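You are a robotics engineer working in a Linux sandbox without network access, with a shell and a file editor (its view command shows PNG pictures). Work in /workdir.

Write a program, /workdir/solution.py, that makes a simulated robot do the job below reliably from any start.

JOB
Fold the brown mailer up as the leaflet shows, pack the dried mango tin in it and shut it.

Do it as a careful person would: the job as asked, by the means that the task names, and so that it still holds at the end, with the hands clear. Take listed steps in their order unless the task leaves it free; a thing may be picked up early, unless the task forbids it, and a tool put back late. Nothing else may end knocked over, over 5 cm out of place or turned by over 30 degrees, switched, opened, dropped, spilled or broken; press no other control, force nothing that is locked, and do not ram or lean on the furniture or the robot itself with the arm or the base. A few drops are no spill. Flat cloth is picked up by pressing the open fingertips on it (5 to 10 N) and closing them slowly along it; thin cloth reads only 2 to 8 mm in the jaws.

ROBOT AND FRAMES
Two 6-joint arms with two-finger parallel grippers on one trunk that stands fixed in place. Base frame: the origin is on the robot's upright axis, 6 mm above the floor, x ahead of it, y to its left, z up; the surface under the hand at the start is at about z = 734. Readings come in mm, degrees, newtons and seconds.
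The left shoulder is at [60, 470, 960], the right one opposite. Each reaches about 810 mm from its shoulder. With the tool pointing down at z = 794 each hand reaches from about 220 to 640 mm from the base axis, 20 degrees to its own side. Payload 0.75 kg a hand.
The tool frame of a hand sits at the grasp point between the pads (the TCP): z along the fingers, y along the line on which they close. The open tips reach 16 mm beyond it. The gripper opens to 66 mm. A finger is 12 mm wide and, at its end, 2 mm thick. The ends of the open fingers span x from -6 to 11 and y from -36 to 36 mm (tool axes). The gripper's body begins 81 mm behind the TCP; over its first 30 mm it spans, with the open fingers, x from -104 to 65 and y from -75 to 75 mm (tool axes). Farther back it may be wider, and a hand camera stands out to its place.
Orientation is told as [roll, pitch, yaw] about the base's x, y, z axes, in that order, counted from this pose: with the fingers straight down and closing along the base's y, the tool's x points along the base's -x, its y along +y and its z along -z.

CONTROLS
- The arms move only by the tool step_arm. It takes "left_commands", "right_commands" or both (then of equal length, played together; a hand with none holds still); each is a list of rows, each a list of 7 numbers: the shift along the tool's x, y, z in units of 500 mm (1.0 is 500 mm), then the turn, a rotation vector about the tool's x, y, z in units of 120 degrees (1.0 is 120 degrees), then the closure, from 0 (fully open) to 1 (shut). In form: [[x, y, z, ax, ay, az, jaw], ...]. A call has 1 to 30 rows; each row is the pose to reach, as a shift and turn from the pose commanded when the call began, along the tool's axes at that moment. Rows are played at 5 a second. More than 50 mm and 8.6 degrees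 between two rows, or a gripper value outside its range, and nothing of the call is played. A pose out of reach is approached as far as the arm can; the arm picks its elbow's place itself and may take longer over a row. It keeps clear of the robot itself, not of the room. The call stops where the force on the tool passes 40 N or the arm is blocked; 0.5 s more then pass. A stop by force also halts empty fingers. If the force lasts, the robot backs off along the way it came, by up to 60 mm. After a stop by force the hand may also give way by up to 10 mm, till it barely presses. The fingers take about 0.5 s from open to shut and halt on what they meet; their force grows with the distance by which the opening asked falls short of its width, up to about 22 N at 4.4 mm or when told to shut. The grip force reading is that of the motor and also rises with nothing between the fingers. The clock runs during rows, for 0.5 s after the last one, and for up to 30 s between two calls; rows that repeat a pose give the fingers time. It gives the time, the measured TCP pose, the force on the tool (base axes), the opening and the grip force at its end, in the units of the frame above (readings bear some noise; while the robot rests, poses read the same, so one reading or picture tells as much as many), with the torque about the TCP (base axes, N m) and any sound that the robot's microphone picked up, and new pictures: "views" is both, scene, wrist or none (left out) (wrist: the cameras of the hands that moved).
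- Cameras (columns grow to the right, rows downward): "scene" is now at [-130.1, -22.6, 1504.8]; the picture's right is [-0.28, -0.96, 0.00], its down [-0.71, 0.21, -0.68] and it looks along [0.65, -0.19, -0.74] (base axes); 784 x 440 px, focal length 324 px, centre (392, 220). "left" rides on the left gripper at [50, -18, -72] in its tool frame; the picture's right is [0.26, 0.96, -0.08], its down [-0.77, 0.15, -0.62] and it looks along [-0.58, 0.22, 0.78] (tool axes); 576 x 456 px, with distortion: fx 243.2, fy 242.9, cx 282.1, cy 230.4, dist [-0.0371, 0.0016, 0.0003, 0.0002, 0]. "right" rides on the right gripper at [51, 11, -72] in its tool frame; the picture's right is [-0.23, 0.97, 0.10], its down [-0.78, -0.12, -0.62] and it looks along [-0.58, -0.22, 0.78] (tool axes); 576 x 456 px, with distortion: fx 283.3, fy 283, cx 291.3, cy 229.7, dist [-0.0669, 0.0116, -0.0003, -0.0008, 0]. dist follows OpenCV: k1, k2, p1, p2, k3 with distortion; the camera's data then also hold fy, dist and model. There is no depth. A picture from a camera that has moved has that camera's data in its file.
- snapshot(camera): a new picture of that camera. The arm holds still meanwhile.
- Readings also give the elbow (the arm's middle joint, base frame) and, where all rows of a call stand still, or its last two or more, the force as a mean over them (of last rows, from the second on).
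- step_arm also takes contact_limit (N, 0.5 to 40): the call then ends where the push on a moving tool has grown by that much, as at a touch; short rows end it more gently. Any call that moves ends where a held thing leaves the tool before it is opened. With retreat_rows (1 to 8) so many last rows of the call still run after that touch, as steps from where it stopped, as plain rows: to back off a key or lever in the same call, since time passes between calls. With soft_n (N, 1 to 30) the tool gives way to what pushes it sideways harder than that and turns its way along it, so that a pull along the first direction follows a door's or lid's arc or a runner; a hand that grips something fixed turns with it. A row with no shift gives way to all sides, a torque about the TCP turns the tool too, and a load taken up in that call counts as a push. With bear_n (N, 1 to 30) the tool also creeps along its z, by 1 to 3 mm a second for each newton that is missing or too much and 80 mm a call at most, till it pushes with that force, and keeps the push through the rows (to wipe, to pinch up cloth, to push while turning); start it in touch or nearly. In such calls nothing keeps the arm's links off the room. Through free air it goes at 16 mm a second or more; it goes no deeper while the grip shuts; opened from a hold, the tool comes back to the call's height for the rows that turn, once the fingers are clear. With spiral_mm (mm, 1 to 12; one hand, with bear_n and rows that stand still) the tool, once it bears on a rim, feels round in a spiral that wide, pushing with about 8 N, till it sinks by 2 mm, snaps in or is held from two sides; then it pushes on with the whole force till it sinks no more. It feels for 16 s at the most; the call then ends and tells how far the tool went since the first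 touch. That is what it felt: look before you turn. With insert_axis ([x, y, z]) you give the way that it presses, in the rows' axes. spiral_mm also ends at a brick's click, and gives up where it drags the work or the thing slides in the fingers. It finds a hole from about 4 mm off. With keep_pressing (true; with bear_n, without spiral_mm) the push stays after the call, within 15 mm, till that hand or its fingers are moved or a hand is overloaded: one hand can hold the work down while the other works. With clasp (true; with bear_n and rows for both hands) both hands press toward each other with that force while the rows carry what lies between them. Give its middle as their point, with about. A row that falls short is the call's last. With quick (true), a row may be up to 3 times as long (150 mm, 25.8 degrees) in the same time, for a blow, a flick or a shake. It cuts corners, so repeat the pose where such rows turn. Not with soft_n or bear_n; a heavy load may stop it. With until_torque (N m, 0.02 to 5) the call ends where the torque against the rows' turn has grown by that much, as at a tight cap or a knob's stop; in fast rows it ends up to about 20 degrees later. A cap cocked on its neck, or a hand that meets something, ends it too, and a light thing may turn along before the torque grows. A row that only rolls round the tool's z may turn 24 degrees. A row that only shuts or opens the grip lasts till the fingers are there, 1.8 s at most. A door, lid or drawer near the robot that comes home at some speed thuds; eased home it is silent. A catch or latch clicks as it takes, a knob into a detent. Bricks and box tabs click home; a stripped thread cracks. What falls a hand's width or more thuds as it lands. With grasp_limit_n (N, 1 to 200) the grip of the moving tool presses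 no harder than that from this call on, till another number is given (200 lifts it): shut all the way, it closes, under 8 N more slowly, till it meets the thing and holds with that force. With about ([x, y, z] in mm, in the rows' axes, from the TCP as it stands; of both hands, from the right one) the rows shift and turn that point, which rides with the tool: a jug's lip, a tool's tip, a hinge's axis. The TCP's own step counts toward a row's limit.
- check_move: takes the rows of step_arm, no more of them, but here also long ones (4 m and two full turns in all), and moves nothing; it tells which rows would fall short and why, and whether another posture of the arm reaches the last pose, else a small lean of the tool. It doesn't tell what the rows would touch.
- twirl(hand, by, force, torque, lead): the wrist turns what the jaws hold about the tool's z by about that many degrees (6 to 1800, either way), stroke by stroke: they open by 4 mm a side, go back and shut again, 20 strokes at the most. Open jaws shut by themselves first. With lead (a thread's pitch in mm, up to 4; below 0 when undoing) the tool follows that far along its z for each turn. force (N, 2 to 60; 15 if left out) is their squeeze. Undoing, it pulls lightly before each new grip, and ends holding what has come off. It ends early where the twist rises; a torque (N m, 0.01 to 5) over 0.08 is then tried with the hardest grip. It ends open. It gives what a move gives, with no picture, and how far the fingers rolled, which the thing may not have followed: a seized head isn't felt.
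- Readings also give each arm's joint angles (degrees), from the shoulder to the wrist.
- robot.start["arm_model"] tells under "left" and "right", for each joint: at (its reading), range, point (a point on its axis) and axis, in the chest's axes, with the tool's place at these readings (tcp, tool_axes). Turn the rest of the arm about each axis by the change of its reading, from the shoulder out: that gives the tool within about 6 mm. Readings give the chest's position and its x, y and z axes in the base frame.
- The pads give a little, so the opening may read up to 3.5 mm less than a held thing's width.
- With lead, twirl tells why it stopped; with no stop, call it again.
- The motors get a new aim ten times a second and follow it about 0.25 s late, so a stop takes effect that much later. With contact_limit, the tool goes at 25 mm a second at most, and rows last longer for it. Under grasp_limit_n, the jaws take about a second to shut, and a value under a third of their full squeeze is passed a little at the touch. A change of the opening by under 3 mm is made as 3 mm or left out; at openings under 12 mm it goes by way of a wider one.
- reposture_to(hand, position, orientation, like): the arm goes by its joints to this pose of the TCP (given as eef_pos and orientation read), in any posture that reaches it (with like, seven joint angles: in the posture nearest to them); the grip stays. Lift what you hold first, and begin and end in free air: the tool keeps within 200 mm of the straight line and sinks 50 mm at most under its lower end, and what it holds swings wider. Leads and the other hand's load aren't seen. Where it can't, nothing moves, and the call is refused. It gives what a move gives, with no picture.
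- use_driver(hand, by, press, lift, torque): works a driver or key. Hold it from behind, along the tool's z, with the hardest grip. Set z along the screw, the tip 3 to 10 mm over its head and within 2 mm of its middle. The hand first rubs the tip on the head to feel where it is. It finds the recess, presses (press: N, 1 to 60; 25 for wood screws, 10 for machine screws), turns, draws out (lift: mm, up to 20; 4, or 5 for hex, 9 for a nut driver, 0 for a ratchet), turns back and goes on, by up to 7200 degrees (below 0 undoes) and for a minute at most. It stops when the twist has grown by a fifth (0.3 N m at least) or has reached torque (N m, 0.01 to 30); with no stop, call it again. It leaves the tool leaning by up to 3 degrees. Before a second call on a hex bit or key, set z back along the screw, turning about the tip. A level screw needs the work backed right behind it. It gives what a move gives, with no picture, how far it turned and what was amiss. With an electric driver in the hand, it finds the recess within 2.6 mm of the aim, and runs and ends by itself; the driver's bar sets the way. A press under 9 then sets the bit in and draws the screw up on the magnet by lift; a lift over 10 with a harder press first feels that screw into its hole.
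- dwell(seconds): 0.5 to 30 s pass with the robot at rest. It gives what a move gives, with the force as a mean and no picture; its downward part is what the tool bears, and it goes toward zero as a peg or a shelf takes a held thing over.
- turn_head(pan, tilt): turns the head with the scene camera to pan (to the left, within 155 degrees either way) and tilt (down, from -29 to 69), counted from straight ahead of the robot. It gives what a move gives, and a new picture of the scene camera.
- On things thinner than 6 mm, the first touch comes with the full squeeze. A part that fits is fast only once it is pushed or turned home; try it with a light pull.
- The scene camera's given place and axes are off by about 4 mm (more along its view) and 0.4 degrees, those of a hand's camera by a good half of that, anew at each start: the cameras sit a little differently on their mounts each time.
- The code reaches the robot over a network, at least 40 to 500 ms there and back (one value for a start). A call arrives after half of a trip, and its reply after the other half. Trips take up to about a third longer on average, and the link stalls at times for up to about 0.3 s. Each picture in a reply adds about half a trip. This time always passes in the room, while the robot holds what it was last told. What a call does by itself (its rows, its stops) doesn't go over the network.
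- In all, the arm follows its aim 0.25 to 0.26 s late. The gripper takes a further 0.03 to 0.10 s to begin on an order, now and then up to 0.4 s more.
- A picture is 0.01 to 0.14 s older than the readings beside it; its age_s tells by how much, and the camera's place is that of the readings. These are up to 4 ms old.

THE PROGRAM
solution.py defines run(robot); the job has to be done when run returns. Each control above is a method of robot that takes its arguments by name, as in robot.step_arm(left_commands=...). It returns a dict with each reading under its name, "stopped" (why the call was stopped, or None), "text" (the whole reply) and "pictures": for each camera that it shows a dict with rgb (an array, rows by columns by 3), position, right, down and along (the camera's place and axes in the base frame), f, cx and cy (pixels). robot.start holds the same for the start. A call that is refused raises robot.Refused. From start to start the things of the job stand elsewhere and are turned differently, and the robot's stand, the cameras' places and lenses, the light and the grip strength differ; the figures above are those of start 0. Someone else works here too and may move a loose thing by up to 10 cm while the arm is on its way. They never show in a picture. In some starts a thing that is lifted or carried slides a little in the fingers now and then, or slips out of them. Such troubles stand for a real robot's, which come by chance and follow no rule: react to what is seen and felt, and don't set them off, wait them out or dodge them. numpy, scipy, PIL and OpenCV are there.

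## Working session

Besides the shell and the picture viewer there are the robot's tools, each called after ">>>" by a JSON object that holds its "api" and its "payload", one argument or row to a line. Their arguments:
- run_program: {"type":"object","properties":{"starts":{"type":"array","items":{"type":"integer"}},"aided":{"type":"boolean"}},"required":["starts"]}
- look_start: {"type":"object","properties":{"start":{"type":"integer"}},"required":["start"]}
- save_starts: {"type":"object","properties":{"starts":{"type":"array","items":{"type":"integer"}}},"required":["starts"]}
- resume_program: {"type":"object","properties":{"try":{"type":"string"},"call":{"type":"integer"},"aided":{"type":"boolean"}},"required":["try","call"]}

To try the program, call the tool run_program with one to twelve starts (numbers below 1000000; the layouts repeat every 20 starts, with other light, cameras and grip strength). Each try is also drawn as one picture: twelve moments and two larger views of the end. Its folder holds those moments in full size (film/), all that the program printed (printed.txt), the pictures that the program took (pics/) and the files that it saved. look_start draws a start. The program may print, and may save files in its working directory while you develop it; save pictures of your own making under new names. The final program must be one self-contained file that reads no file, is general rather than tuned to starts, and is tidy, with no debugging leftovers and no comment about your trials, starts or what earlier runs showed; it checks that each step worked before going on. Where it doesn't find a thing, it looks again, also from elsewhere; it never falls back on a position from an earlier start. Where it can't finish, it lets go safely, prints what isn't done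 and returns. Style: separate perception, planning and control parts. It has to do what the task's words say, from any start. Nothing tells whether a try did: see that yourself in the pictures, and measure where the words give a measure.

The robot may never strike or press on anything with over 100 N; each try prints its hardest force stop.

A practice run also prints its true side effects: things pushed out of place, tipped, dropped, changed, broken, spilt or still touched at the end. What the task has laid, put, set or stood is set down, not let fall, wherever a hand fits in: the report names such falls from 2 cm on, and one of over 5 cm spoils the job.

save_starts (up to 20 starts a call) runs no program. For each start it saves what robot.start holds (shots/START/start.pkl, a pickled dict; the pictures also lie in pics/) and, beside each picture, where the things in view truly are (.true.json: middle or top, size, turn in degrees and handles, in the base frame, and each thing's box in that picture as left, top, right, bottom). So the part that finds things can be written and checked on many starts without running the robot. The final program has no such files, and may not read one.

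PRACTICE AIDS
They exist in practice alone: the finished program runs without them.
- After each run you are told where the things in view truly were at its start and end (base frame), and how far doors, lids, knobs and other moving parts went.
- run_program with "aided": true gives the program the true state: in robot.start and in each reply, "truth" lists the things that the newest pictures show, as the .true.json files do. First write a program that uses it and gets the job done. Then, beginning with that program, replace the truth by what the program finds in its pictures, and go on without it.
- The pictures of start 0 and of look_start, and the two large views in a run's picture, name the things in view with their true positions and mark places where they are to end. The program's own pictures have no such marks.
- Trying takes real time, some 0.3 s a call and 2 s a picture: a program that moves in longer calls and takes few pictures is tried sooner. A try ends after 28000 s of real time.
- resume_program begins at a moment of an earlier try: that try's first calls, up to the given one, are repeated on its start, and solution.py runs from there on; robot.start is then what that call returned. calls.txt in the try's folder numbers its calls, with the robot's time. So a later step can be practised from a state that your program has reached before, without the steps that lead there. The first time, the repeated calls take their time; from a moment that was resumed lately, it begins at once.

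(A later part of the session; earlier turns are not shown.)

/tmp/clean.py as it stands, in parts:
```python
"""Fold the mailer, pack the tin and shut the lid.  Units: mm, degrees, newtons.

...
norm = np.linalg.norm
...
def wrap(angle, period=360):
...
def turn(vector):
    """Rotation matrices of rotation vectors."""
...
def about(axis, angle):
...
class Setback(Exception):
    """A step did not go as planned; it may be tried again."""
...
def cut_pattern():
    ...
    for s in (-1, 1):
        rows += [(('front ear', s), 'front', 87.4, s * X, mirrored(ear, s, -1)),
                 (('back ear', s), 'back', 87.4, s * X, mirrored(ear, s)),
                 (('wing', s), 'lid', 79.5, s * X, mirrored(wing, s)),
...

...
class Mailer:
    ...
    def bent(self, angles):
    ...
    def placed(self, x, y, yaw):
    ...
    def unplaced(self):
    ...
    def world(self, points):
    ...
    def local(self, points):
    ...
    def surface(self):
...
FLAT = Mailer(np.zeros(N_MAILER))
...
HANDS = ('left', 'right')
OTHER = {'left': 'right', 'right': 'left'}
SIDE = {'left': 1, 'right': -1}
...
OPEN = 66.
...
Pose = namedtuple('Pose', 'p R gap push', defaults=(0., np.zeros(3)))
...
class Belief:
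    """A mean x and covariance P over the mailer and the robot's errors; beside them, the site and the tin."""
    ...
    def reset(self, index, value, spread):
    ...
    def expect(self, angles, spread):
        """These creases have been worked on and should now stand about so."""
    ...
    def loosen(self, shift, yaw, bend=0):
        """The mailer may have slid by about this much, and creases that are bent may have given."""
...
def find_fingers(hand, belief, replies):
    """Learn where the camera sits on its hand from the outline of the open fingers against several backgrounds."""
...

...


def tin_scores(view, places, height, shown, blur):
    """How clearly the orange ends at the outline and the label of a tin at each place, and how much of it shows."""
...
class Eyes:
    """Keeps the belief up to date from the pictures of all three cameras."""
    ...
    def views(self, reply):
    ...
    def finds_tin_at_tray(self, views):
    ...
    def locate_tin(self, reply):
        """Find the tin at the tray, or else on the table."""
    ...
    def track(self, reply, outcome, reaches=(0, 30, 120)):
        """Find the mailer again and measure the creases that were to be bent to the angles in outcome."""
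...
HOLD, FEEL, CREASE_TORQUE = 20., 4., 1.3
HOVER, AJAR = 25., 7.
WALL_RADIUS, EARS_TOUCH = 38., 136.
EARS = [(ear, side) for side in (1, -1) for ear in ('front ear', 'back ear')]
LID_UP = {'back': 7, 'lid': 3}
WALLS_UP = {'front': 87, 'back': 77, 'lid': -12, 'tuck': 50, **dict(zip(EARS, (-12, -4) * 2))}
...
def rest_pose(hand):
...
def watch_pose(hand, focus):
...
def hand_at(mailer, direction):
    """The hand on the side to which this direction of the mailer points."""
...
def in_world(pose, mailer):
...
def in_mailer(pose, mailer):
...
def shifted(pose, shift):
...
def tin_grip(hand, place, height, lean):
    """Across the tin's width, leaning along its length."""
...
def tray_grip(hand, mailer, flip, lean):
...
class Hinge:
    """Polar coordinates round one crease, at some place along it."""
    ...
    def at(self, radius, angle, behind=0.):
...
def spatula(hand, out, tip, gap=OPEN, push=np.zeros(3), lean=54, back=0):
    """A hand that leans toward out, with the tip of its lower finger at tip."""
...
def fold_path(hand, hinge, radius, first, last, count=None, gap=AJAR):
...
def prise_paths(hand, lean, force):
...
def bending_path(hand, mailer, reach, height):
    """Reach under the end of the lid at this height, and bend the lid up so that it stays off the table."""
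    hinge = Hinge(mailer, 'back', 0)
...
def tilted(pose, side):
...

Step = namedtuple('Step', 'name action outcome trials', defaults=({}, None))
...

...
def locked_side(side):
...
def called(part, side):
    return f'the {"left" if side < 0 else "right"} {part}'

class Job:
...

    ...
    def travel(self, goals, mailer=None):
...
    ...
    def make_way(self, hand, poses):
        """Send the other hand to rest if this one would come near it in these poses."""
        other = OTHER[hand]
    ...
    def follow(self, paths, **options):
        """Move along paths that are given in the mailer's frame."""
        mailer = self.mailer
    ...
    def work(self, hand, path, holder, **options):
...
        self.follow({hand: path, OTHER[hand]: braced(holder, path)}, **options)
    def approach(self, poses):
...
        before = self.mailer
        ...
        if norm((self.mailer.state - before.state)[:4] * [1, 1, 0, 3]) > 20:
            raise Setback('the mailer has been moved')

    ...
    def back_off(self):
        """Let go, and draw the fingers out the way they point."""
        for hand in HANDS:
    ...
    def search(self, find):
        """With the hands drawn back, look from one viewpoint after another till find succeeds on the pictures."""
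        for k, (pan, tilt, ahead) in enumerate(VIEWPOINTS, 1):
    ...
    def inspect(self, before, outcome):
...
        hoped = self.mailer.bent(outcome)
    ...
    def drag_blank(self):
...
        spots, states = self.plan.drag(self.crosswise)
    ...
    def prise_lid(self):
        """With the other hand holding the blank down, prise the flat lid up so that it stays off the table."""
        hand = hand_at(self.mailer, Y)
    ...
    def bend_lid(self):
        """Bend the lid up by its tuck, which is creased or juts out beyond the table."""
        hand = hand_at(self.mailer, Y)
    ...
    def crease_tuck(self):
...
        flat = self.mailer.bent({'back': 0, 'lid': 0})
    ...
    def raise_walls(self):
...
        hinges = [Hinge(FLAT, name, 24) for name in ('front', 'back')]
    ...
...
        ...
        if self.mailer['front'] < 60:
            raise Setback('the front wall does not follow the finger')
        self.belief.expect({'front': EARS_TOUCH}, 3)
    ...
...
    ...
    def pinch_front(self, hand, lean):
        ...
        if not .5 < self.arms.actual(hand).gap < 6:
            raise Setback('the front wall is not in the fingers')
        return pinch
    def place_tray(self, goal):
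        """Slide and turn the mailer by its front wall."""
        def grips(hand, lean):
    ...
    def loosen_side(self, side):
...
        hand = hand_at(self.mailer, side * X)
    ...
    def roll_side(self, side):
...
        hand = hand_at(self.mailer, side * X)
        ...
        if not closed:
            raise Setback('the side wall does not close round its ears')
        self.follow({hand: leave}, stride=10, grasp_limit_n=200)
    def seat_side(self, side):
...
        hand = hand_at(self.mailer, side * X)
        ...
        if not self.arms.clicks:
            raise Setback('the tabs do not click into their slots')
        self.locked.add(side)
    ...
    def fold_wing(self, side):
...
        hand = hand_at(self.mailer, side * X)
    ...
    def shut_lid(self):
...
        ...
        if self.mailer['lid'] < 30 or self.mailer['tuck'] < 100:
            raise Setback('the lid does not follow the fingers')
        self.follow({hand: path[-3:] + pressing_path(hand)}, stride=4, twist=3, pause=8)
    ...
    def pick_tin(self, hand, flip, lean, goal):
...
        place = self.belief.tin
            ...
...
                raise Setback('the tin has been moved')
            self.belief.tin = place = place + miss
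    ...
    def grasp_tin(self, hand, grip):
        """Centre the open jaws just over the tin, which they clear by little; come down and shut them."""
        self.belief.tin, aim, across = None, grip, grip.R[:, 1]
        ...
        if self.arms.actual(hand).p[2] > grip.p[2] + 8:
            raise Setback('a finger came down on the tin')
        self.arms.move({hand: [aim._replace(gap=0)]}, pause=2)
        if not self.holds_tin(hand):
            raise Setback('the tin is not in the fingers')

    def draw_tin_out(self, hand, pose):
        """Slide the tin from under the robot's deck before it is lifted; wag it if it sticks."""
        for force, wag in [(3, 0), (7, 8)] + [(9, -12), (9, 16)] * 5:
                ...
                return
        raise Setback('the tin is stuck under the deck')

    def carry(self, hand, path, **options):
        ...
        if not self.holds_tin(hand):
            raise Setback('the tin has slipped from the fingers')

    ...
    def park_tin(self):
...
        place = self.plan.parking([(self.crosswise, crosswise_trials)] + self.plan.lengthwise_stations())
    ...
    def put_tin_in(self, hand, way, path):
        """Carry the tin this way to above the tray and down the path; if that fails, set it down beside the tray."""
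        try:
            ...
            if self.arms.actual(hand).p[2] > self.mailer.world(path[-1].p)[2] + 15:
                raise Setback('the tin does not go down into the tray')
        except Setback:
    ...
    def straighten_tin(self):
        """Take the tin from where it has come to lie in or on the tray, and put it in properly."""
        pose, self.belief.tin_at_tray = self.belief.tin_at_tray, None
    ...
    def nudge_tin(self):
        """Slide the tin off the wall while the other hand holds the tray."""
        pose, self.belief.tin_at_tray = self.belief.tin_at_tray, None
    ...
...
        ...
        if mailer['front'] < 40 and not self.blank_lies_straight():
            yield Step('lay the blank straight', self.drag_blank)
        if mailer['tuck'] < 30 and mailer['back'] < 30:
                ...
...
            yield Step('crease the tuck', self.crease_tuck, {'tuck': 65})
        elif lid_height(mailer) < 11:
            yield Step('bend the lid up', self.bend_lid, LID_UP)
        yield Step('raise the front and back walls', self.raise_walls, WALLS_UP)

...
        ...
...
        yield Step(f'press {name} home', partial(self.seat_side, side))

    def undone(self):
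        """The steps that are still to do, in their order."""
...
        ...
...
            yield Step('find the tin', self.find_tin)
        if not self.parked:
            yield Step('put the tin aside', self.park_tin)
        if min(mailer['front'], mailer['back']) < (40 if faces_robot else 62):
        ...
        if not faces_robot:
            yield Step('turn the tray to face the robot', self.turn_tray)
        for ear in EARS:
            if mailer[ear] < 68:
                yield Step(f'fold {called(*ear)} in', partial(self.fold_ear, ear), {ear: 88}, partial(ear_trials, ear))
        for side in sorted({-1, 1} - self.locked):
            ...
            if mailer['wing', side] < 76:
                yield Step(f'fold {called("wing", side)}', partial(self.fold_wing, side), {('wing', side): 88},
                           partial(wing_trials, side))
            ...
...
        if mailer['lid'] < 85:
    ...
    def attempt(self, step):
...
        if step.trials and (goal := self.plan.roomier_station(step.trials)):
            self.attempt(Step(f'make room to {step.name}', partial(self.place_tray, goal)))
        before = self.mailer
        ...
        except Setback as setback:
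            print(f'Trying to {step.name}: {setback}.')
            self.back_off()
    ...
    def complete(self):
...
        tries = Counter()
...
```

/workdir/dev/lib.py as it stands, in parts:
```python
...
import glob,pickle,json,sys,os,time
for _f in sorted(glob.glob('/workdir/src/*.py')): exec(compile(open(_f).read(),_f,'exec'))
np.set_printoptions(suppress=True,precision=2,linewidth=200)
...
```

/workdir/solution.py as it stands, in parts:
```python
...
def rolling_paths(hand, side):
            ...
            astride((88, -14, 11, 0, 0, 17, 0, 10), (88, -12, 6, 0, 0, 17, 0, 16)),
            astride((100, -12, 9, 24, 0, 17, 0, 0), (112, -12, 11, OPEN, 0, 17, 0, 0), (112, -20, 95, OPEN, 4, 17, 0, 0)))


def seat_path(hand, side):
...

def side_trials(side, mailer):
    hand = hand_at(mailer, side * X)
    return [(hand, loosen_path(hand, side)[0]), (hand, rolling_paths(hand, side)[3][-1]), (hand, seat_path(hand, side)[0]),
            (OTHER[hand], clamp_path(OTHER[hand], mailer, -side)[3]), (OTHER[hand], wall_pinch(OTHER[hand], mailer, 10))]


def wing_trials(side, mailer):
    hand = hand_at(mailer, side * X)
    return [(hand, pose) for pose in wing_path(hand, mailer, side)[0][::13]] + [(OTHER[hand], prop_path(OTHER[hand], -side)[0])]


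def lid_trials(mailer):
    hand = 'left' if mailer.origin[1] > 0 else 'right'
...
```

```bash
cd /workdir && cat > src/70_job.py <<'E'


# ======================================================================================
# The job
# ======================================================================================
ATTEMPTS = 12
VIEWPOINTS = [(0, 52, 0), (-25, 48, 90), (25, 48, -30), (0, 60, 160)]  # pan, tilt, how far the hands reach ahead
LID_CLEAR = 17.

Step = namedtuple('Step', 'name action outcome trials', defaults=({}, None))
Step.__doc__ = 'A piece of work, the angles that it should leave creases at, and the poses that it needs room for.'


def lid_height(mailer):
    return Hinge(mailer, 'tuck', 0).centre[2]


def locked_side(side):
    """The creases that are held square once this side's tabs sit in their slots."""
    names = [(name, side) for name in ('front ear', 'back ear', 'outer', 'top', 'inner')]
    return dict.fromkeys(['front', 'back'] + names, 90)


def called(part, side):
    return f'the {"left" if side < 0 else "right"} {part}'


class Job:
    """The steps of the job, and the loop that picks the next one from what is seen."""

    def __init__(self, robot):
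        self.robot, self.belief = robot, Belief()
        self.arms, self.eyes, self.plan = Arms(robot, self.belief), Eyes(self.belief), Planner(self.belief)
        self.locked, self.parked, self.crosswise = set(), False, None

    @property
    def mailer(self):
        return self.belief.mailer

    # ---------------------------------------------------------------- getting about

    def travel(self, goals, mailer=None):
        """Swing the hands to these poses, round the mailer, the tin and each other."""
        routes, things = {}, [self.plan.tin_points(), (mailer or self.mailer).surface()]
        for hand, goal in goals.items():
            other = OTHER[hand]
            obstacles = np.vstack([body(other, goals.get(other, self.arms.aim(other)))] + things)
            poses = self.plan.route(hand, self.arms.aim(hand), goal, obstacles)
            routes[hand] = [(self.arms.joints(hand, pose), pose.gap) for pose in poses]
        self.arms.swing(routes)

    def make_way(self, hand, poses):
        """Send the other hand to rest if this one would come near it in these poses."""
        other = OTHER[hand]
        if min(SIDE[hand] * (pose.p - self.arms.aim(other).p)[1] for pose in poses) < 165:
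            self.travel({other: rest_pose(other)})

    def follow(self, paths, **options):
        """Move along paths that are given in the mailer's frame."""
        mailer = self.mailer
        self.arms.move({hand: [in_world(pose, mailer) for pose in path] for hand, path in paths.items()}, **options)

    def work(self, hand, path, holder, **options):
        """One hand follows a path while the other holds the mailer."""
        self.follow({hand: path, OTHER[hand]: braced(holder, path)}, **options)

    def approach(self, poses):
        """Travel to poses near the mailer, and see that it still lies where it did."""
        before = self.mailer
        self.travel({hand: in_world(pose, before) for hand, pose in poses.items()})
        self.look()
        if norm((self.mailer.state - before.state)[:4] * [1, 1, 0, 3]) > 20:
            raise Setback('the mailer has been moved')

    def touch_down(self, poses):
        self.approach({hand: shifted(pose, HOVER * Z) for hand, pose in poses.items()})
        self.arms.land({hand: in_world(pose, self.mailer) for hand, pose in poses.items()})
        self.follow({hand: [pose._replace(push=pose.push / 2), pose] for hand, pose in poses.items()})

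    def lift_off(self, hands, height=HOVER):
        self.arms.move({hand: [shifted(self.arms.aim(hand), rise * Z) for rise in (2, height)] for hand in hands})

    def back_off(self):
        """Let go, and draw the fingers out the way they point."""
        for hand in HANDS:
            pose = self.arms.actual(hand)
            if pose.p[2] < self.belief.x[2] + 135:
                free = pose._replace(gap=OPEN if pose.gap > 1 else 0)
                clear = shifted(free, 15 * Z - 50 * pose.R[:, 2])
                with suppress(Setback):
                    self.arms.move({hand: [free, clear]}, stride=12, grasp_limit_n=200)

    def rest(self):
        self.travel({hand: rest_pose(hand) for hand in HANDS})

    # ---------------------------------------------------------------- looking

    def look(self, outcome=None):
        return self.eyes.track(self.arms.pictures(), outcome or {})

    def search(self, find):
        """With the hands drawn back, look from one viewpoint after another till find succeeds on the pictures."""
        for k, (pan, tilt, ahead) in enumerate(VIEWPOINTS, 1):
            self.travel({hand: shifted(rest_pose(hand), ahead * X) for hand in HANDS})
            self.robot.turn_head(pan=pan, tilt=tilt)
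            try:
                return find(self.arms.pictures())
            except Setback:
                if k == len(VIEWPOINTS):
                    raise
            finally:
                if pan:
                    self.robot.turn_head(pan=0, tilt=VIEWPOINTS[0][1])

    def survey(self):
        self.rest()
        replies = [self.robot.start, self.arms.pictures()]
        for hand in HANDS:
            find_fingers(hand, self.belief, replies)
        self.search(self.eyes.survey)
        self.crosswise = self.plan.crosswise_station()

    def find_tin(self):
        if not self.eyes.finds_tin_at_tray(self.eyes.views(self.arms.pictures())):
            self.search(self.eyes.locate_tin)

    def inspect(self, before, outcome):
        """Bring both hands' cameras to bear on the mailer, and measure what a step has done to it."""
        hoped = self.mailer.bent(outcome)
        focus = hoped.world(BLANK_MIDDLE * (hoped['back'] < 40)) * [1, .7, 1]
        for _ in range(3):
            try:
                self.travel({hand: watch_pose(hand, focus) for hand in HANDS}, hoped)
                break
            except Setback:
                self.back_off()
        self.belief.loosen(4, 2, 3)
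        for side in self.locked:
            self.belief.expect(locked_side(side), .3)
        try:
            self.look(outcome)
        except Setback:
            self.belief.expect({name: before[name] for name in outcome}, 6)
            self.belief.loosen(10, 5, 8)
            self.search(partial(self.eyes.track, outcome=outcome, reaches=(30, 120, 270)))

    # ---------------------------------------------------------------- the flat blank

    def drag_blank(self):
        """Press the fingertips on the blank and slide it one stroke toward where it is to be worked on."""
        spots, states = self.plan.drag(self.crosswise)
        own = self.mailer.unplaced()
        self.touch_down({hand: Pose(spot, self.mailer.axes.T @ drag_pose(hand, own, spot).R, 0, -12 * Z)
                         for hand, spot in spots.items()})
        self.arms.move(drag_paths(spots, [self.mailer.placed(*state.place) for state in states]), stride=15)
        self.belief.reset([0, 1, 3], states[-1].place, [8, 8, 4])
        self.lift_off(spots)

    def prise_lid(self):
        """With the other hand holding the blank down, prise the flat lid up so that it stays off the table."""
        hand = hand_at(self.mailer, Y)
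        for attempt, (lean, force) in enumerate(((18, 8), (22, 8), (14, 9), (20, 10))):
            slide, lift, leave = prise_paths(hand, lean, force)
            if attempt:
                self.touch_down({hand: slide[0]})
                holder = in_mailer(self.arms.aim(OTHER[hand]), self.mailer)
            else:
                holder = self.plan.holder(OTHER[hand], [(0, 10)], [self.mailer], slide + lift[-1:])
                self.touch_down({hand: slide[0], OTHER[hand]: holder})
            for path, stride in ((slide[1:], 3), (lift, 10), (leave, 25)):
                self.work(hand, path, holder, stride=stride)
            self.belief.loosen(5, 2)
            self.look(LID_UP)
            if lid_height(self.mailer) > LID_CLEAR:
                break
        self.lift_off(HANDS)

    def bend_lid(self):
        """Bend the lid up by its tuck, which is creased or juts out beyond the table."""
        hand = hand_at(self.mailer, Y)
        path = bending_path(hand, self.mailer, *((186, -9) if self.mailer['tuck'] < 30 else (148, 3)))
        holder = self.plan.holder(OTHER[hand], [(0, 10)], [self.mailer], path)
        self.travel({hand: in_world(shifted(path[0], 25 * Z), self.mailer)})
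        self.touch_down({OTHER[hand]: holder})
        self.work(hand, path, holder, stride=6)
        self.lift_off([OTHER[hand]])

    def crease_tuck(self):
        """Reach under the tuck, press the lid flat with the other hand, and bend the tuck over."""
        flat = self.mailer.bent({'back': 0, 'lid': 0})
        hinge = Hinge(flat, 'tuck', 0)
        hand = hand_at(self.mailer, Y)
        fold = fold_path(hand, hinge, 33, 25, 125, gap=40)
        holder = self.plan.holder(OTHER[hand], [LID_MIDDLE[:2]], [flat.bent({'tuck': 125})], fold[::2])
        self.approach({hand: spatula(hand, Y, hinge.at(65, 15)), OTHER[hand]: shifted(holder, 50 * Z)})
        self.follow({hand: [spatula(hand, Y, hinge.at(radius, 0) + 7 * Z) for radius in (60, 32)]}, stride=12)
        self.follow({OTHER[hand]: [shifted(holder, 0), holder]}, stride=10)
        self.work(hand, fold, holder, stride=4)
        self.work(hand, [spatula(hand, Y, hinge.at(33, 80, 2)), spatula(hand, Y, hinge.at(70, 25))], holder)
        self.lift_off([OTHER[hand]], 50)

    def raise_walls(self):
        """Get a hand behind the front wall and one behind the back wall, and bend both inward against each other."""
        hinges = [Hinge(FLAT, name, 24) for name in ('front', 'back')]
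        walls = [(hand_at(self.mailer, hinge.out), hinge) for hinge in hinges]
        if self.mailer['back'] < 40:
            self.lift_front_wall(*walls[0])
            self.lift_back_wall(*walls[1])
        else:
            self.approach({hand: spatula(hand, hinge.out, hinge.at(110, 15), AJAR) for hand, hinge in walls})
            self.follow({hand: fold_path(hand, hinge, WALL_RADIUS, 60, EARS_TOUCH) for hand, hinge in walls},
                        stride=3.5)
        for _ in range(3):
            with suppress(Setback):
                self.follow({hand: overfold_path(hand, hinge) for hand, hinge in walls}, stride=2, pause=8)
                break
        self.follow({hand: release_path(hand, hinge) for hand, hinge in walls})

    def lift_front_wall(self, hand, hinge):
        """The other hand presses the raised lid, which rocks the front off the table, and then holds the floor."""
        other, path = OTHER[hand], front_wall_path(hand, hinge)
        states = [self.mailer.bent({'front': angle}) for angle in (90, 140)]
        holder = self.plan.holder(other, [(24, 18)], states, path[::2])
        self.travel({hand: in_world(shifted(path[0], 12 * Z), self.mailer)})
        seesaw = self.plan.holder(other, [(24, 128)], [self.mailer], path[:1])
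        self.touch_down({other: seesaw})
        self.follow({hand: path[:2]}, stride=6)
        self.follow({other: [shifted(seesaw, 30 * Z), shifted(holder, HOVER * Z), shifted(holder, 0), holder]},
                    stride=12)
        self.work(hand, path[2:], holder, stride=3.5)
        self.look({'front': EARS_TOUCH})
        if self.mailer['front'] < 60:
            raise Setback('the front wall does not follow the finger')
        self.belief.expect({'front': EARS_TOUCH}, 3)
        self.lift_off([other])

    def lift_back_wall(self, hand, hinge):
        """Work under the lid to the back wall and bend it up, while the other hand keeps the front wall down."""
        path = chain_path(hand, self.mailer)
        self.travel({hand: in_world(shifted(path[0], HOVER * Z), self.mailer)})
        self.follow({hand: path}, stride=10)
        self.belief.expect({'front': 141, 'back': 98, 'lid': 10}, 4.5)
        self.belief.expect({('front ear', side): -12 for side in (-1, 1)}, 4.5)
        self.belief.loosen(8, 3)
        self.look()
        self.follow({hand: fold_path(hand, hinge, WALL_RADIUS, 100, EARS_TOUCH)}, stride=3.5)

    # ---------------------------------------------------------------- the tray

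    def pinch_front(self, hand, lean):
        self.approach({hand: shifted(wall_pinch(hand, self.mailer, lean), 45 * Z)._replace(gap=40)})
        pinch = wall_pinch(hand, self.mailer, lean)
        self.follow({hand: [pinch._replace(gap=40), pinch]}, stride=10, pause=2)
        if not .5 < self.arms.actual(hand).gap < 6:
            raise Setback('the front wall is not in the fingers')
        return pinch

    def place_tray(self, goal):
        """Slide and turn the mailer by its front wall."""
        def grips(hand, lean):
            pinch, start = wall_pinch(hand, self.mailer, lean), self.mailer
            return [in_world(pinch, start.placed(*(start.origin + (goal.origin - start.origin) * share)[:2],
                                                 start.yaw + wrap(goal.yaw - start.yaw) * share))
                    for share in np.linspace(0, 1, 7)]

        hand, lean = min(product(HANDS, (10, 0, 20, -10)), key=lambda way: self.plan.effort(way[0], grips(*way)))
        self.make_way(hand, grips(hand, lean))
        self.pinch_front(hand, lean)
        path = grips(hand, lean)
        self.arms.move({hand: path + [path[-1]._replace(gap=40)]}, stride=10, twist=4)
        self.lift_off([hand], 45)
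        self.belief.reset([0, 1, 3], goal.place, [8, 8, 4])

    def turn_tray(self):
        facing = self.mailer.placed(0, 0, -90)
        self.place_tray(self.plan.station(facing, partial(ear_trials, EARS[0]), self.plan.tin_points())[1])

    def fold_ear(self, ear):
        hand = hand_at(self.mailer, ear[1] * X)
        path = ear_path(hand, self.mailer, ear)
        holder = self.plan.holder(OTHER[hand], [(-25 * ear[1], -10)], [self.mailer], path[-3:])
        self.travel({hand: in_world(path[0], self.mailer)})
        self.touch_down({OTHER[hand]: holder})
        *sweep, leave = ear_path(hand, self.mailer, ear)
        self.work(hand, sweep, holder, stride=5)
        self.work(hand, [leave], holder, stride=10)
        self.lift_off([OTHER[hand]], 60)

    def loosen_side(self, side):
        """Tilt the tray by its front wall, so that a finger gets under a side that lies flat on the table."""
        hand = hand_at(self.mailer, side * X)
        other, path = OTHER[hand], loosen_path(hand, side)
        self.travel({hand: in_world(shifted(path[0], 10 * Z), self.mailer)})
        pinch = self.pinch_front(other, 10)
        holder = pinch._replace(push=-HOLD * Z)
        self.follow({other: [tilted(pinch, side)], hand: path[:1]}, stride=8)
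        self.follow({hand: path[1:2]}, stride=10)
        self.follow({other: [pinch, holder], hand: path[1:3]}, stride=8)
        self.work(hand, path[3:], holder, stride=6)
        self.follow({other: [pinch, pinch._replace(gap=40)]})
        self.lift_off([other], 45)

    def roll_side(self, side):
        """Roll a side over its ears, while the other hand holds the back wall upright by the opposite ear."""
        hand = hand_at(self.mailer, side * X)
        other = OTHER[hand]
        self.approach({hand: shifted(standing_path(hand, self.mailer, side)[0], 10 * Z),
                       other: clamp_path(other, self.mailer, -side)[0]})
        *clamp, firm, easy, free, away = [in_world(pose, self.mailer) for pose in clamp_path(other, self.mailer, -side)]
        self.arms.move({other: clamp[:3]}, stride=8, pause=2)
        self.arms.move({other: clamp[3:] + [firm]}, stride=5)
        self.belief.loosen(5, 4)
        self.look({'back': 91})
        tip, roll, rock, stroke, leave = rolling_paths(hand, side)
        self.arms.clicks = 0
        self.work(hand, standing_path(hand, self.mailer, side), in_mailer(firm, self.mailer), stride=7)
        self.work(hand, tip, in_mailer(firm, self.mailer), stride=4, twist=3)
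        self.arms.move({other: [easy]})
        tipped = {('outer', side): 87, ('top', side): 76, ('inner', side): self.mailer['inner', side] + 8}
        self.belief.expect({('front ear', side): 89, ('back ear', side): 89}, 1.5)
        self.belief.expect(tipped, 4.5)
        self.belief.loosen(10, 7)
        self.look()
        for path in (roll, rock, rock):
            self.work(hand, path, in_mailer(easy, self.mailer), stride=4, twist=3, pause=2)
            if closed := 7 < self.arms.actual(hand).gap < 11:
                break
        if closed:
            self.follow({hand: stroke}, stride=1.5, grasp_limit_n=10)
            self.follow({hand: stroke[-1:]}, pause=3, grasp_limit_n=6)
        self.arms.move({other: [free, away, shifted(away, 40 * SIDE[other] * Y)]}, stride=12)
        if not closed:
            raise Setback('the side wall does not close round its ears')
        self.follow({hand: leave}, stride=10, grasp_limit_n=200)

    def seat_side(self, side):
        """Press a rolled side home; it counts as locked once its tabs have been heard to click."""
        hand = hand_at(self.mailer, side * X)
        path = seat_path(hand, side)
        self.approach({hand: path[0]})
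        self.follow({hand: path}, stride=6, pause=6)
        self.lift_off([hand])
        if not self.arms.clicks:
            raise Setback('the tabs do not click into their slots')
        self.locked.add(side)

    # ---------------------------------------------------------------- the lid

    def fold_wing(self, side):
        """Bend a wing of the lid in, while the other hand holds the floor down and props the lid."""
        hand = hand_at(self.mailer, side * X)
        landing, holder = prop_path(OTHER[hand], -side)
        self.travel({hand: in_world(shifted(wing_path(hand, self.mailer, side)[0][0], 15 * side * X), self.mailer)})
        self.touch_down({OTHER[hand]: landing})
        self.follow({OTHER[hand]: [holder]}, twist=3)
        self.belief.expect({'lid': min(self.mailer['lid'], -20)}, 4.5)
        self.look()
        sweep, leave = wing_path(hand, self.mailer, side)
        self.work(hand, sweep, holder, stride=5)
        self.work(hand, leave, holder, stride=12)
        self.follow({OTHER[hand]: [landing]}, twist=4)
        self.lift_off([OTHER[hand]], 65)

    def shut_lid(self):
        """Bring the lid down with its tuck bent in, see that the tuck is on its way inside, and press the lid home."""
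        def effort(hand):
            return self.plan.effort(hand, [in_world(pose, self.mailer) for pose in shutting_path(hand, self.mailer)])

        hand = min(HANDS, key=effort)
        self.approach({hand: shutting_path(hand, self.mailer)[0]})
        path = shutting_path(hand, self.mailer)
        self.follow({hand: path[:-2]}, stride=4, twist=3)
        self.belief.loosen(4, 2)
        self.look({'lid': max(self.mailer['lid'], 45), 'tuck': 122})
        if self.mailer['lid'] < 30 or self.mailer['tuck'] < 100:
            raise Setback('the lid does not follow the fingers')
        self.follow({hand: path[-3:] + pressing_path(hand)}, stride=4, twist=3, pause=8)
        self.lift_off([hand], 40)

    # ---------------------------------------------------------------- the tin

    def holds_tin(self, hand):
        return self.arms.aim(hand).gap < 50 < self.arms.actual(hand).gap < 60

    def pick_tin(self, hand, flip, lean, goal):
        """Find the tin again from just above it, and take hold of it where it stands on the table."""
        place = self.belief.tin
        self.make_way(hand, [tin_grip(hand, spot, self.belief.x[2], lean) for spot in (place, goal)])
        self.travel({hand: shifted(tin_grip(hand, place + flip * Z, self.belief.x[2], lean), 60 * Z)})
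        for height in (54, 49, 44):
            self.eyes.locate_tin(self.arms.pictures())
            if self.belief.tin is None or norm(miss := tin_shift(place, self.belief.tin)) > 30:
                raise Setback('the tin has been moved')
            self.belief.tin = place = place + miss
            grip = tin_grip(hand, place + flip * Z, self.belief.x[2], lean)
            self.arms.move({hand: [shifted(grip, height * Z)]})
            if norm(miss) < 4:
                break
        self.grasp_tin(hand, grip)
        if place[0] < TIN_CLEAR_OF_DECK - 8:
            self.draw_tin_out(hand, shifted(self.arms.aim(hand), (TIN_CLEAR_OF_DECK - place[0]) * X))

    def grasp_tin(self, hand, grip):
        """Centre the open jaws just over the tin, which they clear by little; come down and shut them."""
        self.belief.tin, aim, across = None, grip, grip.R[:, 1]
        for height in (38, 36, 34, 32):
            self.arms.move({hand: [shifted(aim, -height * grip.R[:, 2])]}, stride=6)
            lag = (self.arms.actual(hand).p - grip.p) @ across
            aim = shifted(aim, -.8 * lag * across)
            if abs(lag) < 1.2:
                break
        self.arms.move({hand: [aim]}, stride=6)
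        if self.arms.actual(hand).p[2] > grip.p[2] + 8:
            raise Setback('a finger came down on the tin')
        self.arms.move({hand: [aim._replace(gap=0)]}, pause=2)
        if not self.holds_tin(hand):
            raise Setback('the tin is not in the fingers')

    def draw_tin_out(self, hand, pose):
        """Slide the tin from under the robot's deck before it is lifted; wag it if it sticks."""
        for force, wag in [(3, 0), (7, 8)] + [(9, -12), (9, 16)] * 5:
            self.arms.move({hand: [Pose(pose.p + wag * Y, about(Z, wag) @ pose.R, 0, force * (X - Z / 2))]}, stride=6)
            if self.arms.actual(hand).p[0] > pose.p[0] - 8:
                return
        raise Setback('the tin is stuck under the deck')

    def carry(self, hand, path, **options):
        self.follow({hand: path}, laden=True, **options)
        if not self.holds_tin(hand):
            raise Setback('the tin has slipped from the fingers')

    def set_tin_down(self, hand, pose):
        self.arms.move({hand: [pose._replace(push=-6 * Z)]}, stride=6)
        self.arms.move({hand: [pose._replace(gap=OPEN)]}, pause=2)
        self.arms.move({hand: [shifted(self.arms.aim(hand), 50 * Z)]}, stride=12)

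    def park_tin(self):
        """Stand the tin elsewhere if it would be in the way of the folding."""
        place = self.plan.parking([(self.crosswise, crosswise_trials)] + self.plan.lengthwise_stations())
        self.parked = place is None
        if self.parked:
            return
        _, hand, flip, lean = self.plan.tin_hold([self.belief.tin, place])
        self.pick_tin(hand, flip, lean, place)
        down = tin_grip(hand, place + flip * Z, self.belief.x[2], lean)._replace(gap=0)
        self.carry(hand, self.plan.detour(hand, shifted(self.arms.aim(hand), 16 * Z), shifted(down, 16 * Z)), stride=20)
        self.set_tin_down(hand, down)
        self.belief.tin, self.parked = place, True

    def pack_tin(self):
        tin, box = self.belief.tin, self.mailer.place
        (_, hand, flip, lean), way = min((self.plan.tin_hold([tin, box + way * Z]), way) for way in (0, 180))
        self.pick_tin(hand, flip, lean, box)
        held = shifted(self.arms.aim(hand), 16 * Z)
        path = packing_path(tray_grip(hand, self.mailer, way + flip, lean), np.sign(self.mailer.local(held.p)[0]))
        self.put_tin_in(hand, self.plan.detour(hand, held, in_world(path[0], self.mailer)) + path[1:2], path)

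    def put_tin_in(self, hand, way, path):
        """Carry the tin this way to above the tray and down the path; if that fails, set it down beside the tray."""
        try:
            self.carry(hand, way + path[2:3], stride=20)
            self.belief.tin_aloft = in_world(carried(path[2], path[-1]), self.mailer)
            self.look()
            self.carry(hand, path[2:], stride=8)
            if self.arms.actual(hand).p[2] > self.mailer.world(path[-1].p)[2] + 15:
                raise Setback('the tin does not go down into the tray')
        except Setback:
            if 50 < self.arms.actual(hand).gap < 60:
                inside = abs(self.mailer.local(self.arms.actual(hand).p)[0]) < 30
                self.carry(hand, path[2 * inside:0:-1] + path[1::-1], stride=12)
                self.set_tin_down(hand, shifted(self.arms.aim(hand), -16 * Z))
            raise
        finally:
            self.belief.tin_aloft = None
        self.follow({hand: [path[-1]._replace(gap=63, push=0 * Z)]}, pause=2)
        self.follow({hand: [pose._replace(gap=63) for pose in path[-2:0:-1]]}, stride=12)

    def straighten_tin(self):
        """Take the tin from where it has come to lie in or on the tray, and put it in properly."""
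        pose, self.belief.tin_at_tray = self.belief.tin_at_tray, None
        hand, grip = self.plan.packing_grip(pose)
        take = stray_grip(grip, pose)
        above = Pose(take.p - 50 * take.R[:, 2], about(X, 9) @ take.R, OPEN)
        self.make_way(hand, [in_world(take, self.mailer)])
        self.approach({hand: above})
        self.grasp_tin(hand, in_world(take, self.mailer))
        self.put_tin_in(hand, [Pose(take.p + 60 * Z, above.R, 0)], packing_path(grip, -SIDE[hand]))

    def nudge_tin(self):
        """Slide the tin off the wall while the other hand holds the tray."""
        pose, self.belief.tin_at_tray = self.belief.tin_at_tray, None
        side = 1 if pose[0] > 0 else -1
        hand = hand_at(self.mailer, side * X)
        clamp, path = clamp_path(OTHER[hand], self.mailer, -side)[:3], nudging_path(hand, pose)
        self.approach({hand: shifted(path[0], 45 * Z), OTHER[hand]: clamp[0]})
        self.follow({OTHER[hand]: clamp}, stride=8)
        self.follow({hand: [shifted(path[0], 0)] + path}, stride=5, pause=3)
        self.follow({hand: [shifted(path[1], 45 * Z)], OTHER[hand]: clamp[::-1]}, stride=10)

    # ---------------------------------------------------------------- the order of the steps

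    def blank_lies_straight(self):
        present, best = (self.plan.cramp(state, crosswise_trials(state), NO_POINTS)
                         for state in (self.mailer, self.crosswise))
        miss = remoteness(self.mailer, self.crosswise)
        return miss < 1 or miss < 25 and present < best + (120 if lid_height(self.mailer) > 10 else 15)

    def wall_steps(self):
        mailer = self.mailer
        if mailer['front'] < 40 and not self.blank_lies_straight():
            yield Step('lay the blank straight', self.drag_blank)
        if mailer['tuck'] < 30 and mailer['back'] < 30:
            if lid_height(mailer) < LID_CLEAR:
                action = self.bend_lid if self.plan.overhang(mailer) > 0 else self.prise_lid
                yield Step('get the lid off the table', action, LID_UP)
            yield Step('crease the tuck', self.crease_tuck, {'tuck': 65})
        elif lid_height(mailer) < 11:
            yield Step('bend the lid up', self.bend_lid, LID_UP)
        yield Step('raise the front and back walls', self.raise_walls, WALLS_UP)

    def side_steps(self, side):
        name, panels = called('side', side), [('outer', side), ('top', side), ('inner', side)]
        loose, rolled = dict(zip(panels, (12, 6, 6))), dict.fromkeys(['back'] + panels, 90)
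        trials = partial(side_trials, side)
        if self.mailer['outer', side] < 5:
            yield Step(f'get {name} off the table', partial(self.loosen_side, side), loose, trials)
        if self.mailer['outer', side] < 80:
            yield Step(f'roll {name} over', partial(self.roll_side, side), rolled, trials)
        yield Step(f'press {name} home', partial(self.seat_side, side))

    def undone(self):
        """The steps that are still to do, in their order."""
        mailer, packed = self.mailer, self.belief.tin_at_tray
        faces_robot = abs(wrap(mailer.yaw + 90)) < 45
        if self.belief.tin is None and packed is None:
            yield Step('find the tin', self.find_tin)
        if not self.parked:
            yield Step('put the tin aside', self.park_tin)
        if min(mailer['front'], mailer['back']) < (40 if faces_robot else 62):
            yield from self.wall_steps()
        if not faces_robot:
            yield Step('turn the tray to face the robot', self.turn_tray)
        for ear in EARS:
            if mailer[ear] < 68:
                yield Step(f'fold {called(*ear)} in', partial(self.fold_ear, ear), {ear: 88}, partial(ear_trials, ear))
        for side in sorted({-1, 1} - self.locked):
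            yield from self.side_steps(side)
        for side in (-1, 1):
            if mailer['wing', side] < 76:
                yield Step(f'fold {called("wing", side)}', partial(self.fold_wing, side), {('wing', side): 88},
                           partial(wing_trials, side))
        if packed is None:
            yield Step('pack the tin', self.pack_tin, trials=lid_trials)
        elif not lies_packed(packed):
            action = self.nudge_tin if lies_against_wall(packed) else self.straighten_tin
            yield Step('lay the tin straight in the tray', action)
        if mailer['lid'] < 85:
            yield Step('shut the lid', self.shut_lid, {'lid': 91, 'tuck': 89})

    def attempt(self, step):
        """Make room for a step if it needs it, try it, and look at the result."""
        if step.trials and (goal := self.plan.roomier_station(step.trials)):
            self.attempt(Step(f'make room to {step.name}', partial(self.place_tray, goal)))
        before = self.mailer
        try:
            step.action()
        except Setback as setback:
            print(f'Trying to {step.name}: {setback}.')
            self.back_off()
        self.inspect(before, step.outcome)

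    def complete(self):
        """Take the first step that is undone, again and again, till none is left or one will not succeed."""
        tries = Counter()
        while (step := next(self.undone(), None)) and tries[step.name] < ATTEMPTS:
            tries[step.name] += 1
            self.attempt(step)
E
cat > src/80_run.py <<'E'


def run(robot):
    job = Job(robot)
    try:
        job.survey()
        job.complete()
    except (Setback, robot.Refused, ValueError) as trouble:
        print(f'Giving up: {trouble}.')
        job.back_off()
    with suppress(Setback):
        job.rest()
    undone = [step.name for step in job.undone()] if job.crosswise else ['find the mailer, and all that follows']
    print('Not done: ' + '; '.join(undone) + '.' if undone else 'The mailer is folded, packed and shut.')
E
python3 - <<'E'
exec(open('/workdir/dev/sub.py').read())
sub(45,"def tin_scores(",'''def tin_shift(first, second):
    """The change from one place of the tin to another; it looks the same after half a turn."""
    return np.r_[second[:2] - first[:2], wrap(second[2] - first[2], 180)]


def tin_scores(''')
import glob
# normalise file joints: exactly two blank lines between files
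fs=sorted(glob.glob('/workdir/src/*.py'))
for k,f in enumerate(fs):
    s=open(f).read().strip('\n')
    open(f,'w').write(('\n\n' if k else '')+s+'\n')
E
cat src/*.py > /tmp/clean.py; awk 'length>120 {print FILENAME":"FNR": "length}' src/*.py; python3 - <<'E'
import re,ast
s=open('/tmp/clean.py').read()
print(len(s.split('\n')), 'triple blanks', [s[:m.start()].count('\n') for m in re.finditer(r'\n\n\n\n',s)], 'trailing ws', len(re.findall(r' +\n',s)))
t=ast.parse(s)
names=[n.name for n in ast.walk(t) if isinstance(n,(ast.FunctionDef,ast.ClassDef))]
glob_=[x.id for n in t.body if isinstance(n,ast.Assign) for tg in n.targets for x in ast.walk(tg) if isinstance(x,ast.Name)]
for n in set(names+glob_):
    if len(re.findall(r'\b'+n+r'\b',s))<2: print('unused',n)
# unused args / locals
for f in ast.walk(t):
    if isinstance(f,ast.FunctionDef):
        loads={x.id for x in ast.walk(f) if isinstance(x,ast.Name) and isinstance(x.ctx,ast.Load)}
        st={x.id for x in ast.walk(f) if isinstance(x,ast.Name) and isinstance(x.ctx,ast.Store)}|{a.arg for a in f.args.args}
        u=st-loads-{'_','self'}
        if u: print(f.name,u)
g={}; exec(s,g)
import builtins
allst={x.id for x in ast.walk(t) if isinstance(x,ast.Name) and isinstance(x.ctx,ast.Store)}|{a.arg for a in ast.walk(t) if isinstance(a,ast.arg)}|set(names)
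print('undefined',{x.id for x in ast.walk(t) if isinstance(x,ast.Name)}-allst-set(g)-set(dir(builtins)))
E
grep -n "tin_grips\|TABLE_HEIGHT" dev/*.py src/*.py | cut -c1-140 | head -20
```

```text
src/50_plan.py:207: 122
src/55_choose.py:308: 123
src/55_choose.py:309: 121
src/55_choose.py:314: 128
2398 triple blanks [] trailing ws 0
unused __getitem__
unused run
undefined {'trouble', 'refusal', 'setback'}
dev/maps.py:8:    print(s,'park',None if place is None else (np.int32(place).tolist(),[x if isinstance(x,str) else int(x) for x in P.tin_gri
dev/parks.py:11:    g=P.tin_grips([tin,place]) if place is not None else (0,)
dev/parks.py:13:    h=min(P.tin_grips([j.belief.tin,box+f*Z]) for f in (0,180))
dev/t12.py:13:    print(a,(j.mailer.state[:4]-true_pose(s)).round(),c.state[[0,1,3]].round(),l.state[[0,1,3]].round(),round(j.plan.footing(c
src/45_find.py:6:NOMINAL_TABLE_HEIGHT = 740  # only where the fit begins; pictures and touch give the real height
src/47_eyes.py:17:        x, y, yaw = find_blank(views[0], NOMINAL_TABLE_HEIGHT)
src/47_eyes.py:19:        belief.reset(belief.part['mailer'], np.r_[x, y, NOMINAL_TABLE_HEIGHT, yaw, creases],
```

```bash
cd /workdir && python3 - <<'E'
exec(open('/workdir/dev/sub.py').read())
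sub(50,'''            astride((100, -12, 9, 24, 0, 17, 0, 0), (112, -12, 11, OPEN, 0, 17, 0, 0), (112, -20, 95, OPEN, 4, 17, 0, 0)))
''','''            astride((100, -12, 9, 24, 0, 17, 0, 0), (112, -12, 11, OPEN, 0, 17, 0, 0),
                    (112, -20, 95, OPEN, 4, 17, 0, 0)))
''')
redef(55,'def side_trials','''
def side_trials(side, mailer):
    hand = hand_at(mailer, side * X)
    working = loosen_path(hand, side)[0], rolling_paths(hand, side)[3][-1], seat_path(hand, side)[0]
    holding = clamp_path(OTHER[hand], mailer, -side)[3], wall_pinch(OTHER[hand], mailer, 10)
    return [(hand, pose) for pose in working] + [(OTHER[hand], pose) for pose in holding]
''')
redef(55,'def wing_trials','''
def wing_trials(side, mailer):
    hand = hand_at(mailer, side * X)
    working = wing_path(hand, mailer, side)[0][::13]
    return [(hand, pose) for pose in working] + [(OTHER[hand], prop_path(OTHER[hand], -side)[0])]
''')
E
sed -i 's/tin_grips/tin_hold/g' dev/*.py; awk 'length>120 {print FILENAME":"FNR": "length}' src/*.py; cat src/*.py > solution.py; python3 -c "exec(open('solution.py').read())"; cp solution.py backup/clean_125.py; grep -n "#" solution.py | grep -v "# ==\|# --"
```

```text
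77:# Model of the mailer.  Its frame: origin on the table under the middle of the floor,
78:# u along the front wall, v toward the lid.  Side -1 is at negative u, side +1 opposite.
234:# Model of the arms
326:# Perception: one Gaussian belief over the mailer and the errors of arms and cameras
664:# Perception: finding things from scratch
666:NOMINAL_TABLE_HEIGHT = 740  # only where the fit begins; pictures and touch give the real height
993:# Planning: the paths of the fingers, in the mailer's own frame
1296:# Planning: choosing among poses and places.  A cost of 0 is roomy; one of 100 is tight.
1627:# Control
1632:RESTING_SAG = .8 * JOINT_SAG  # friction bears the rest while an arm has not yet moved
1813:# The job
1816:VIEWPOINTS = [(0, 52, 0), (-25, 48, 90), (25, 48, -30), (0, 60, 160)]  # pan, tilt, how far the hands reach ahead
```

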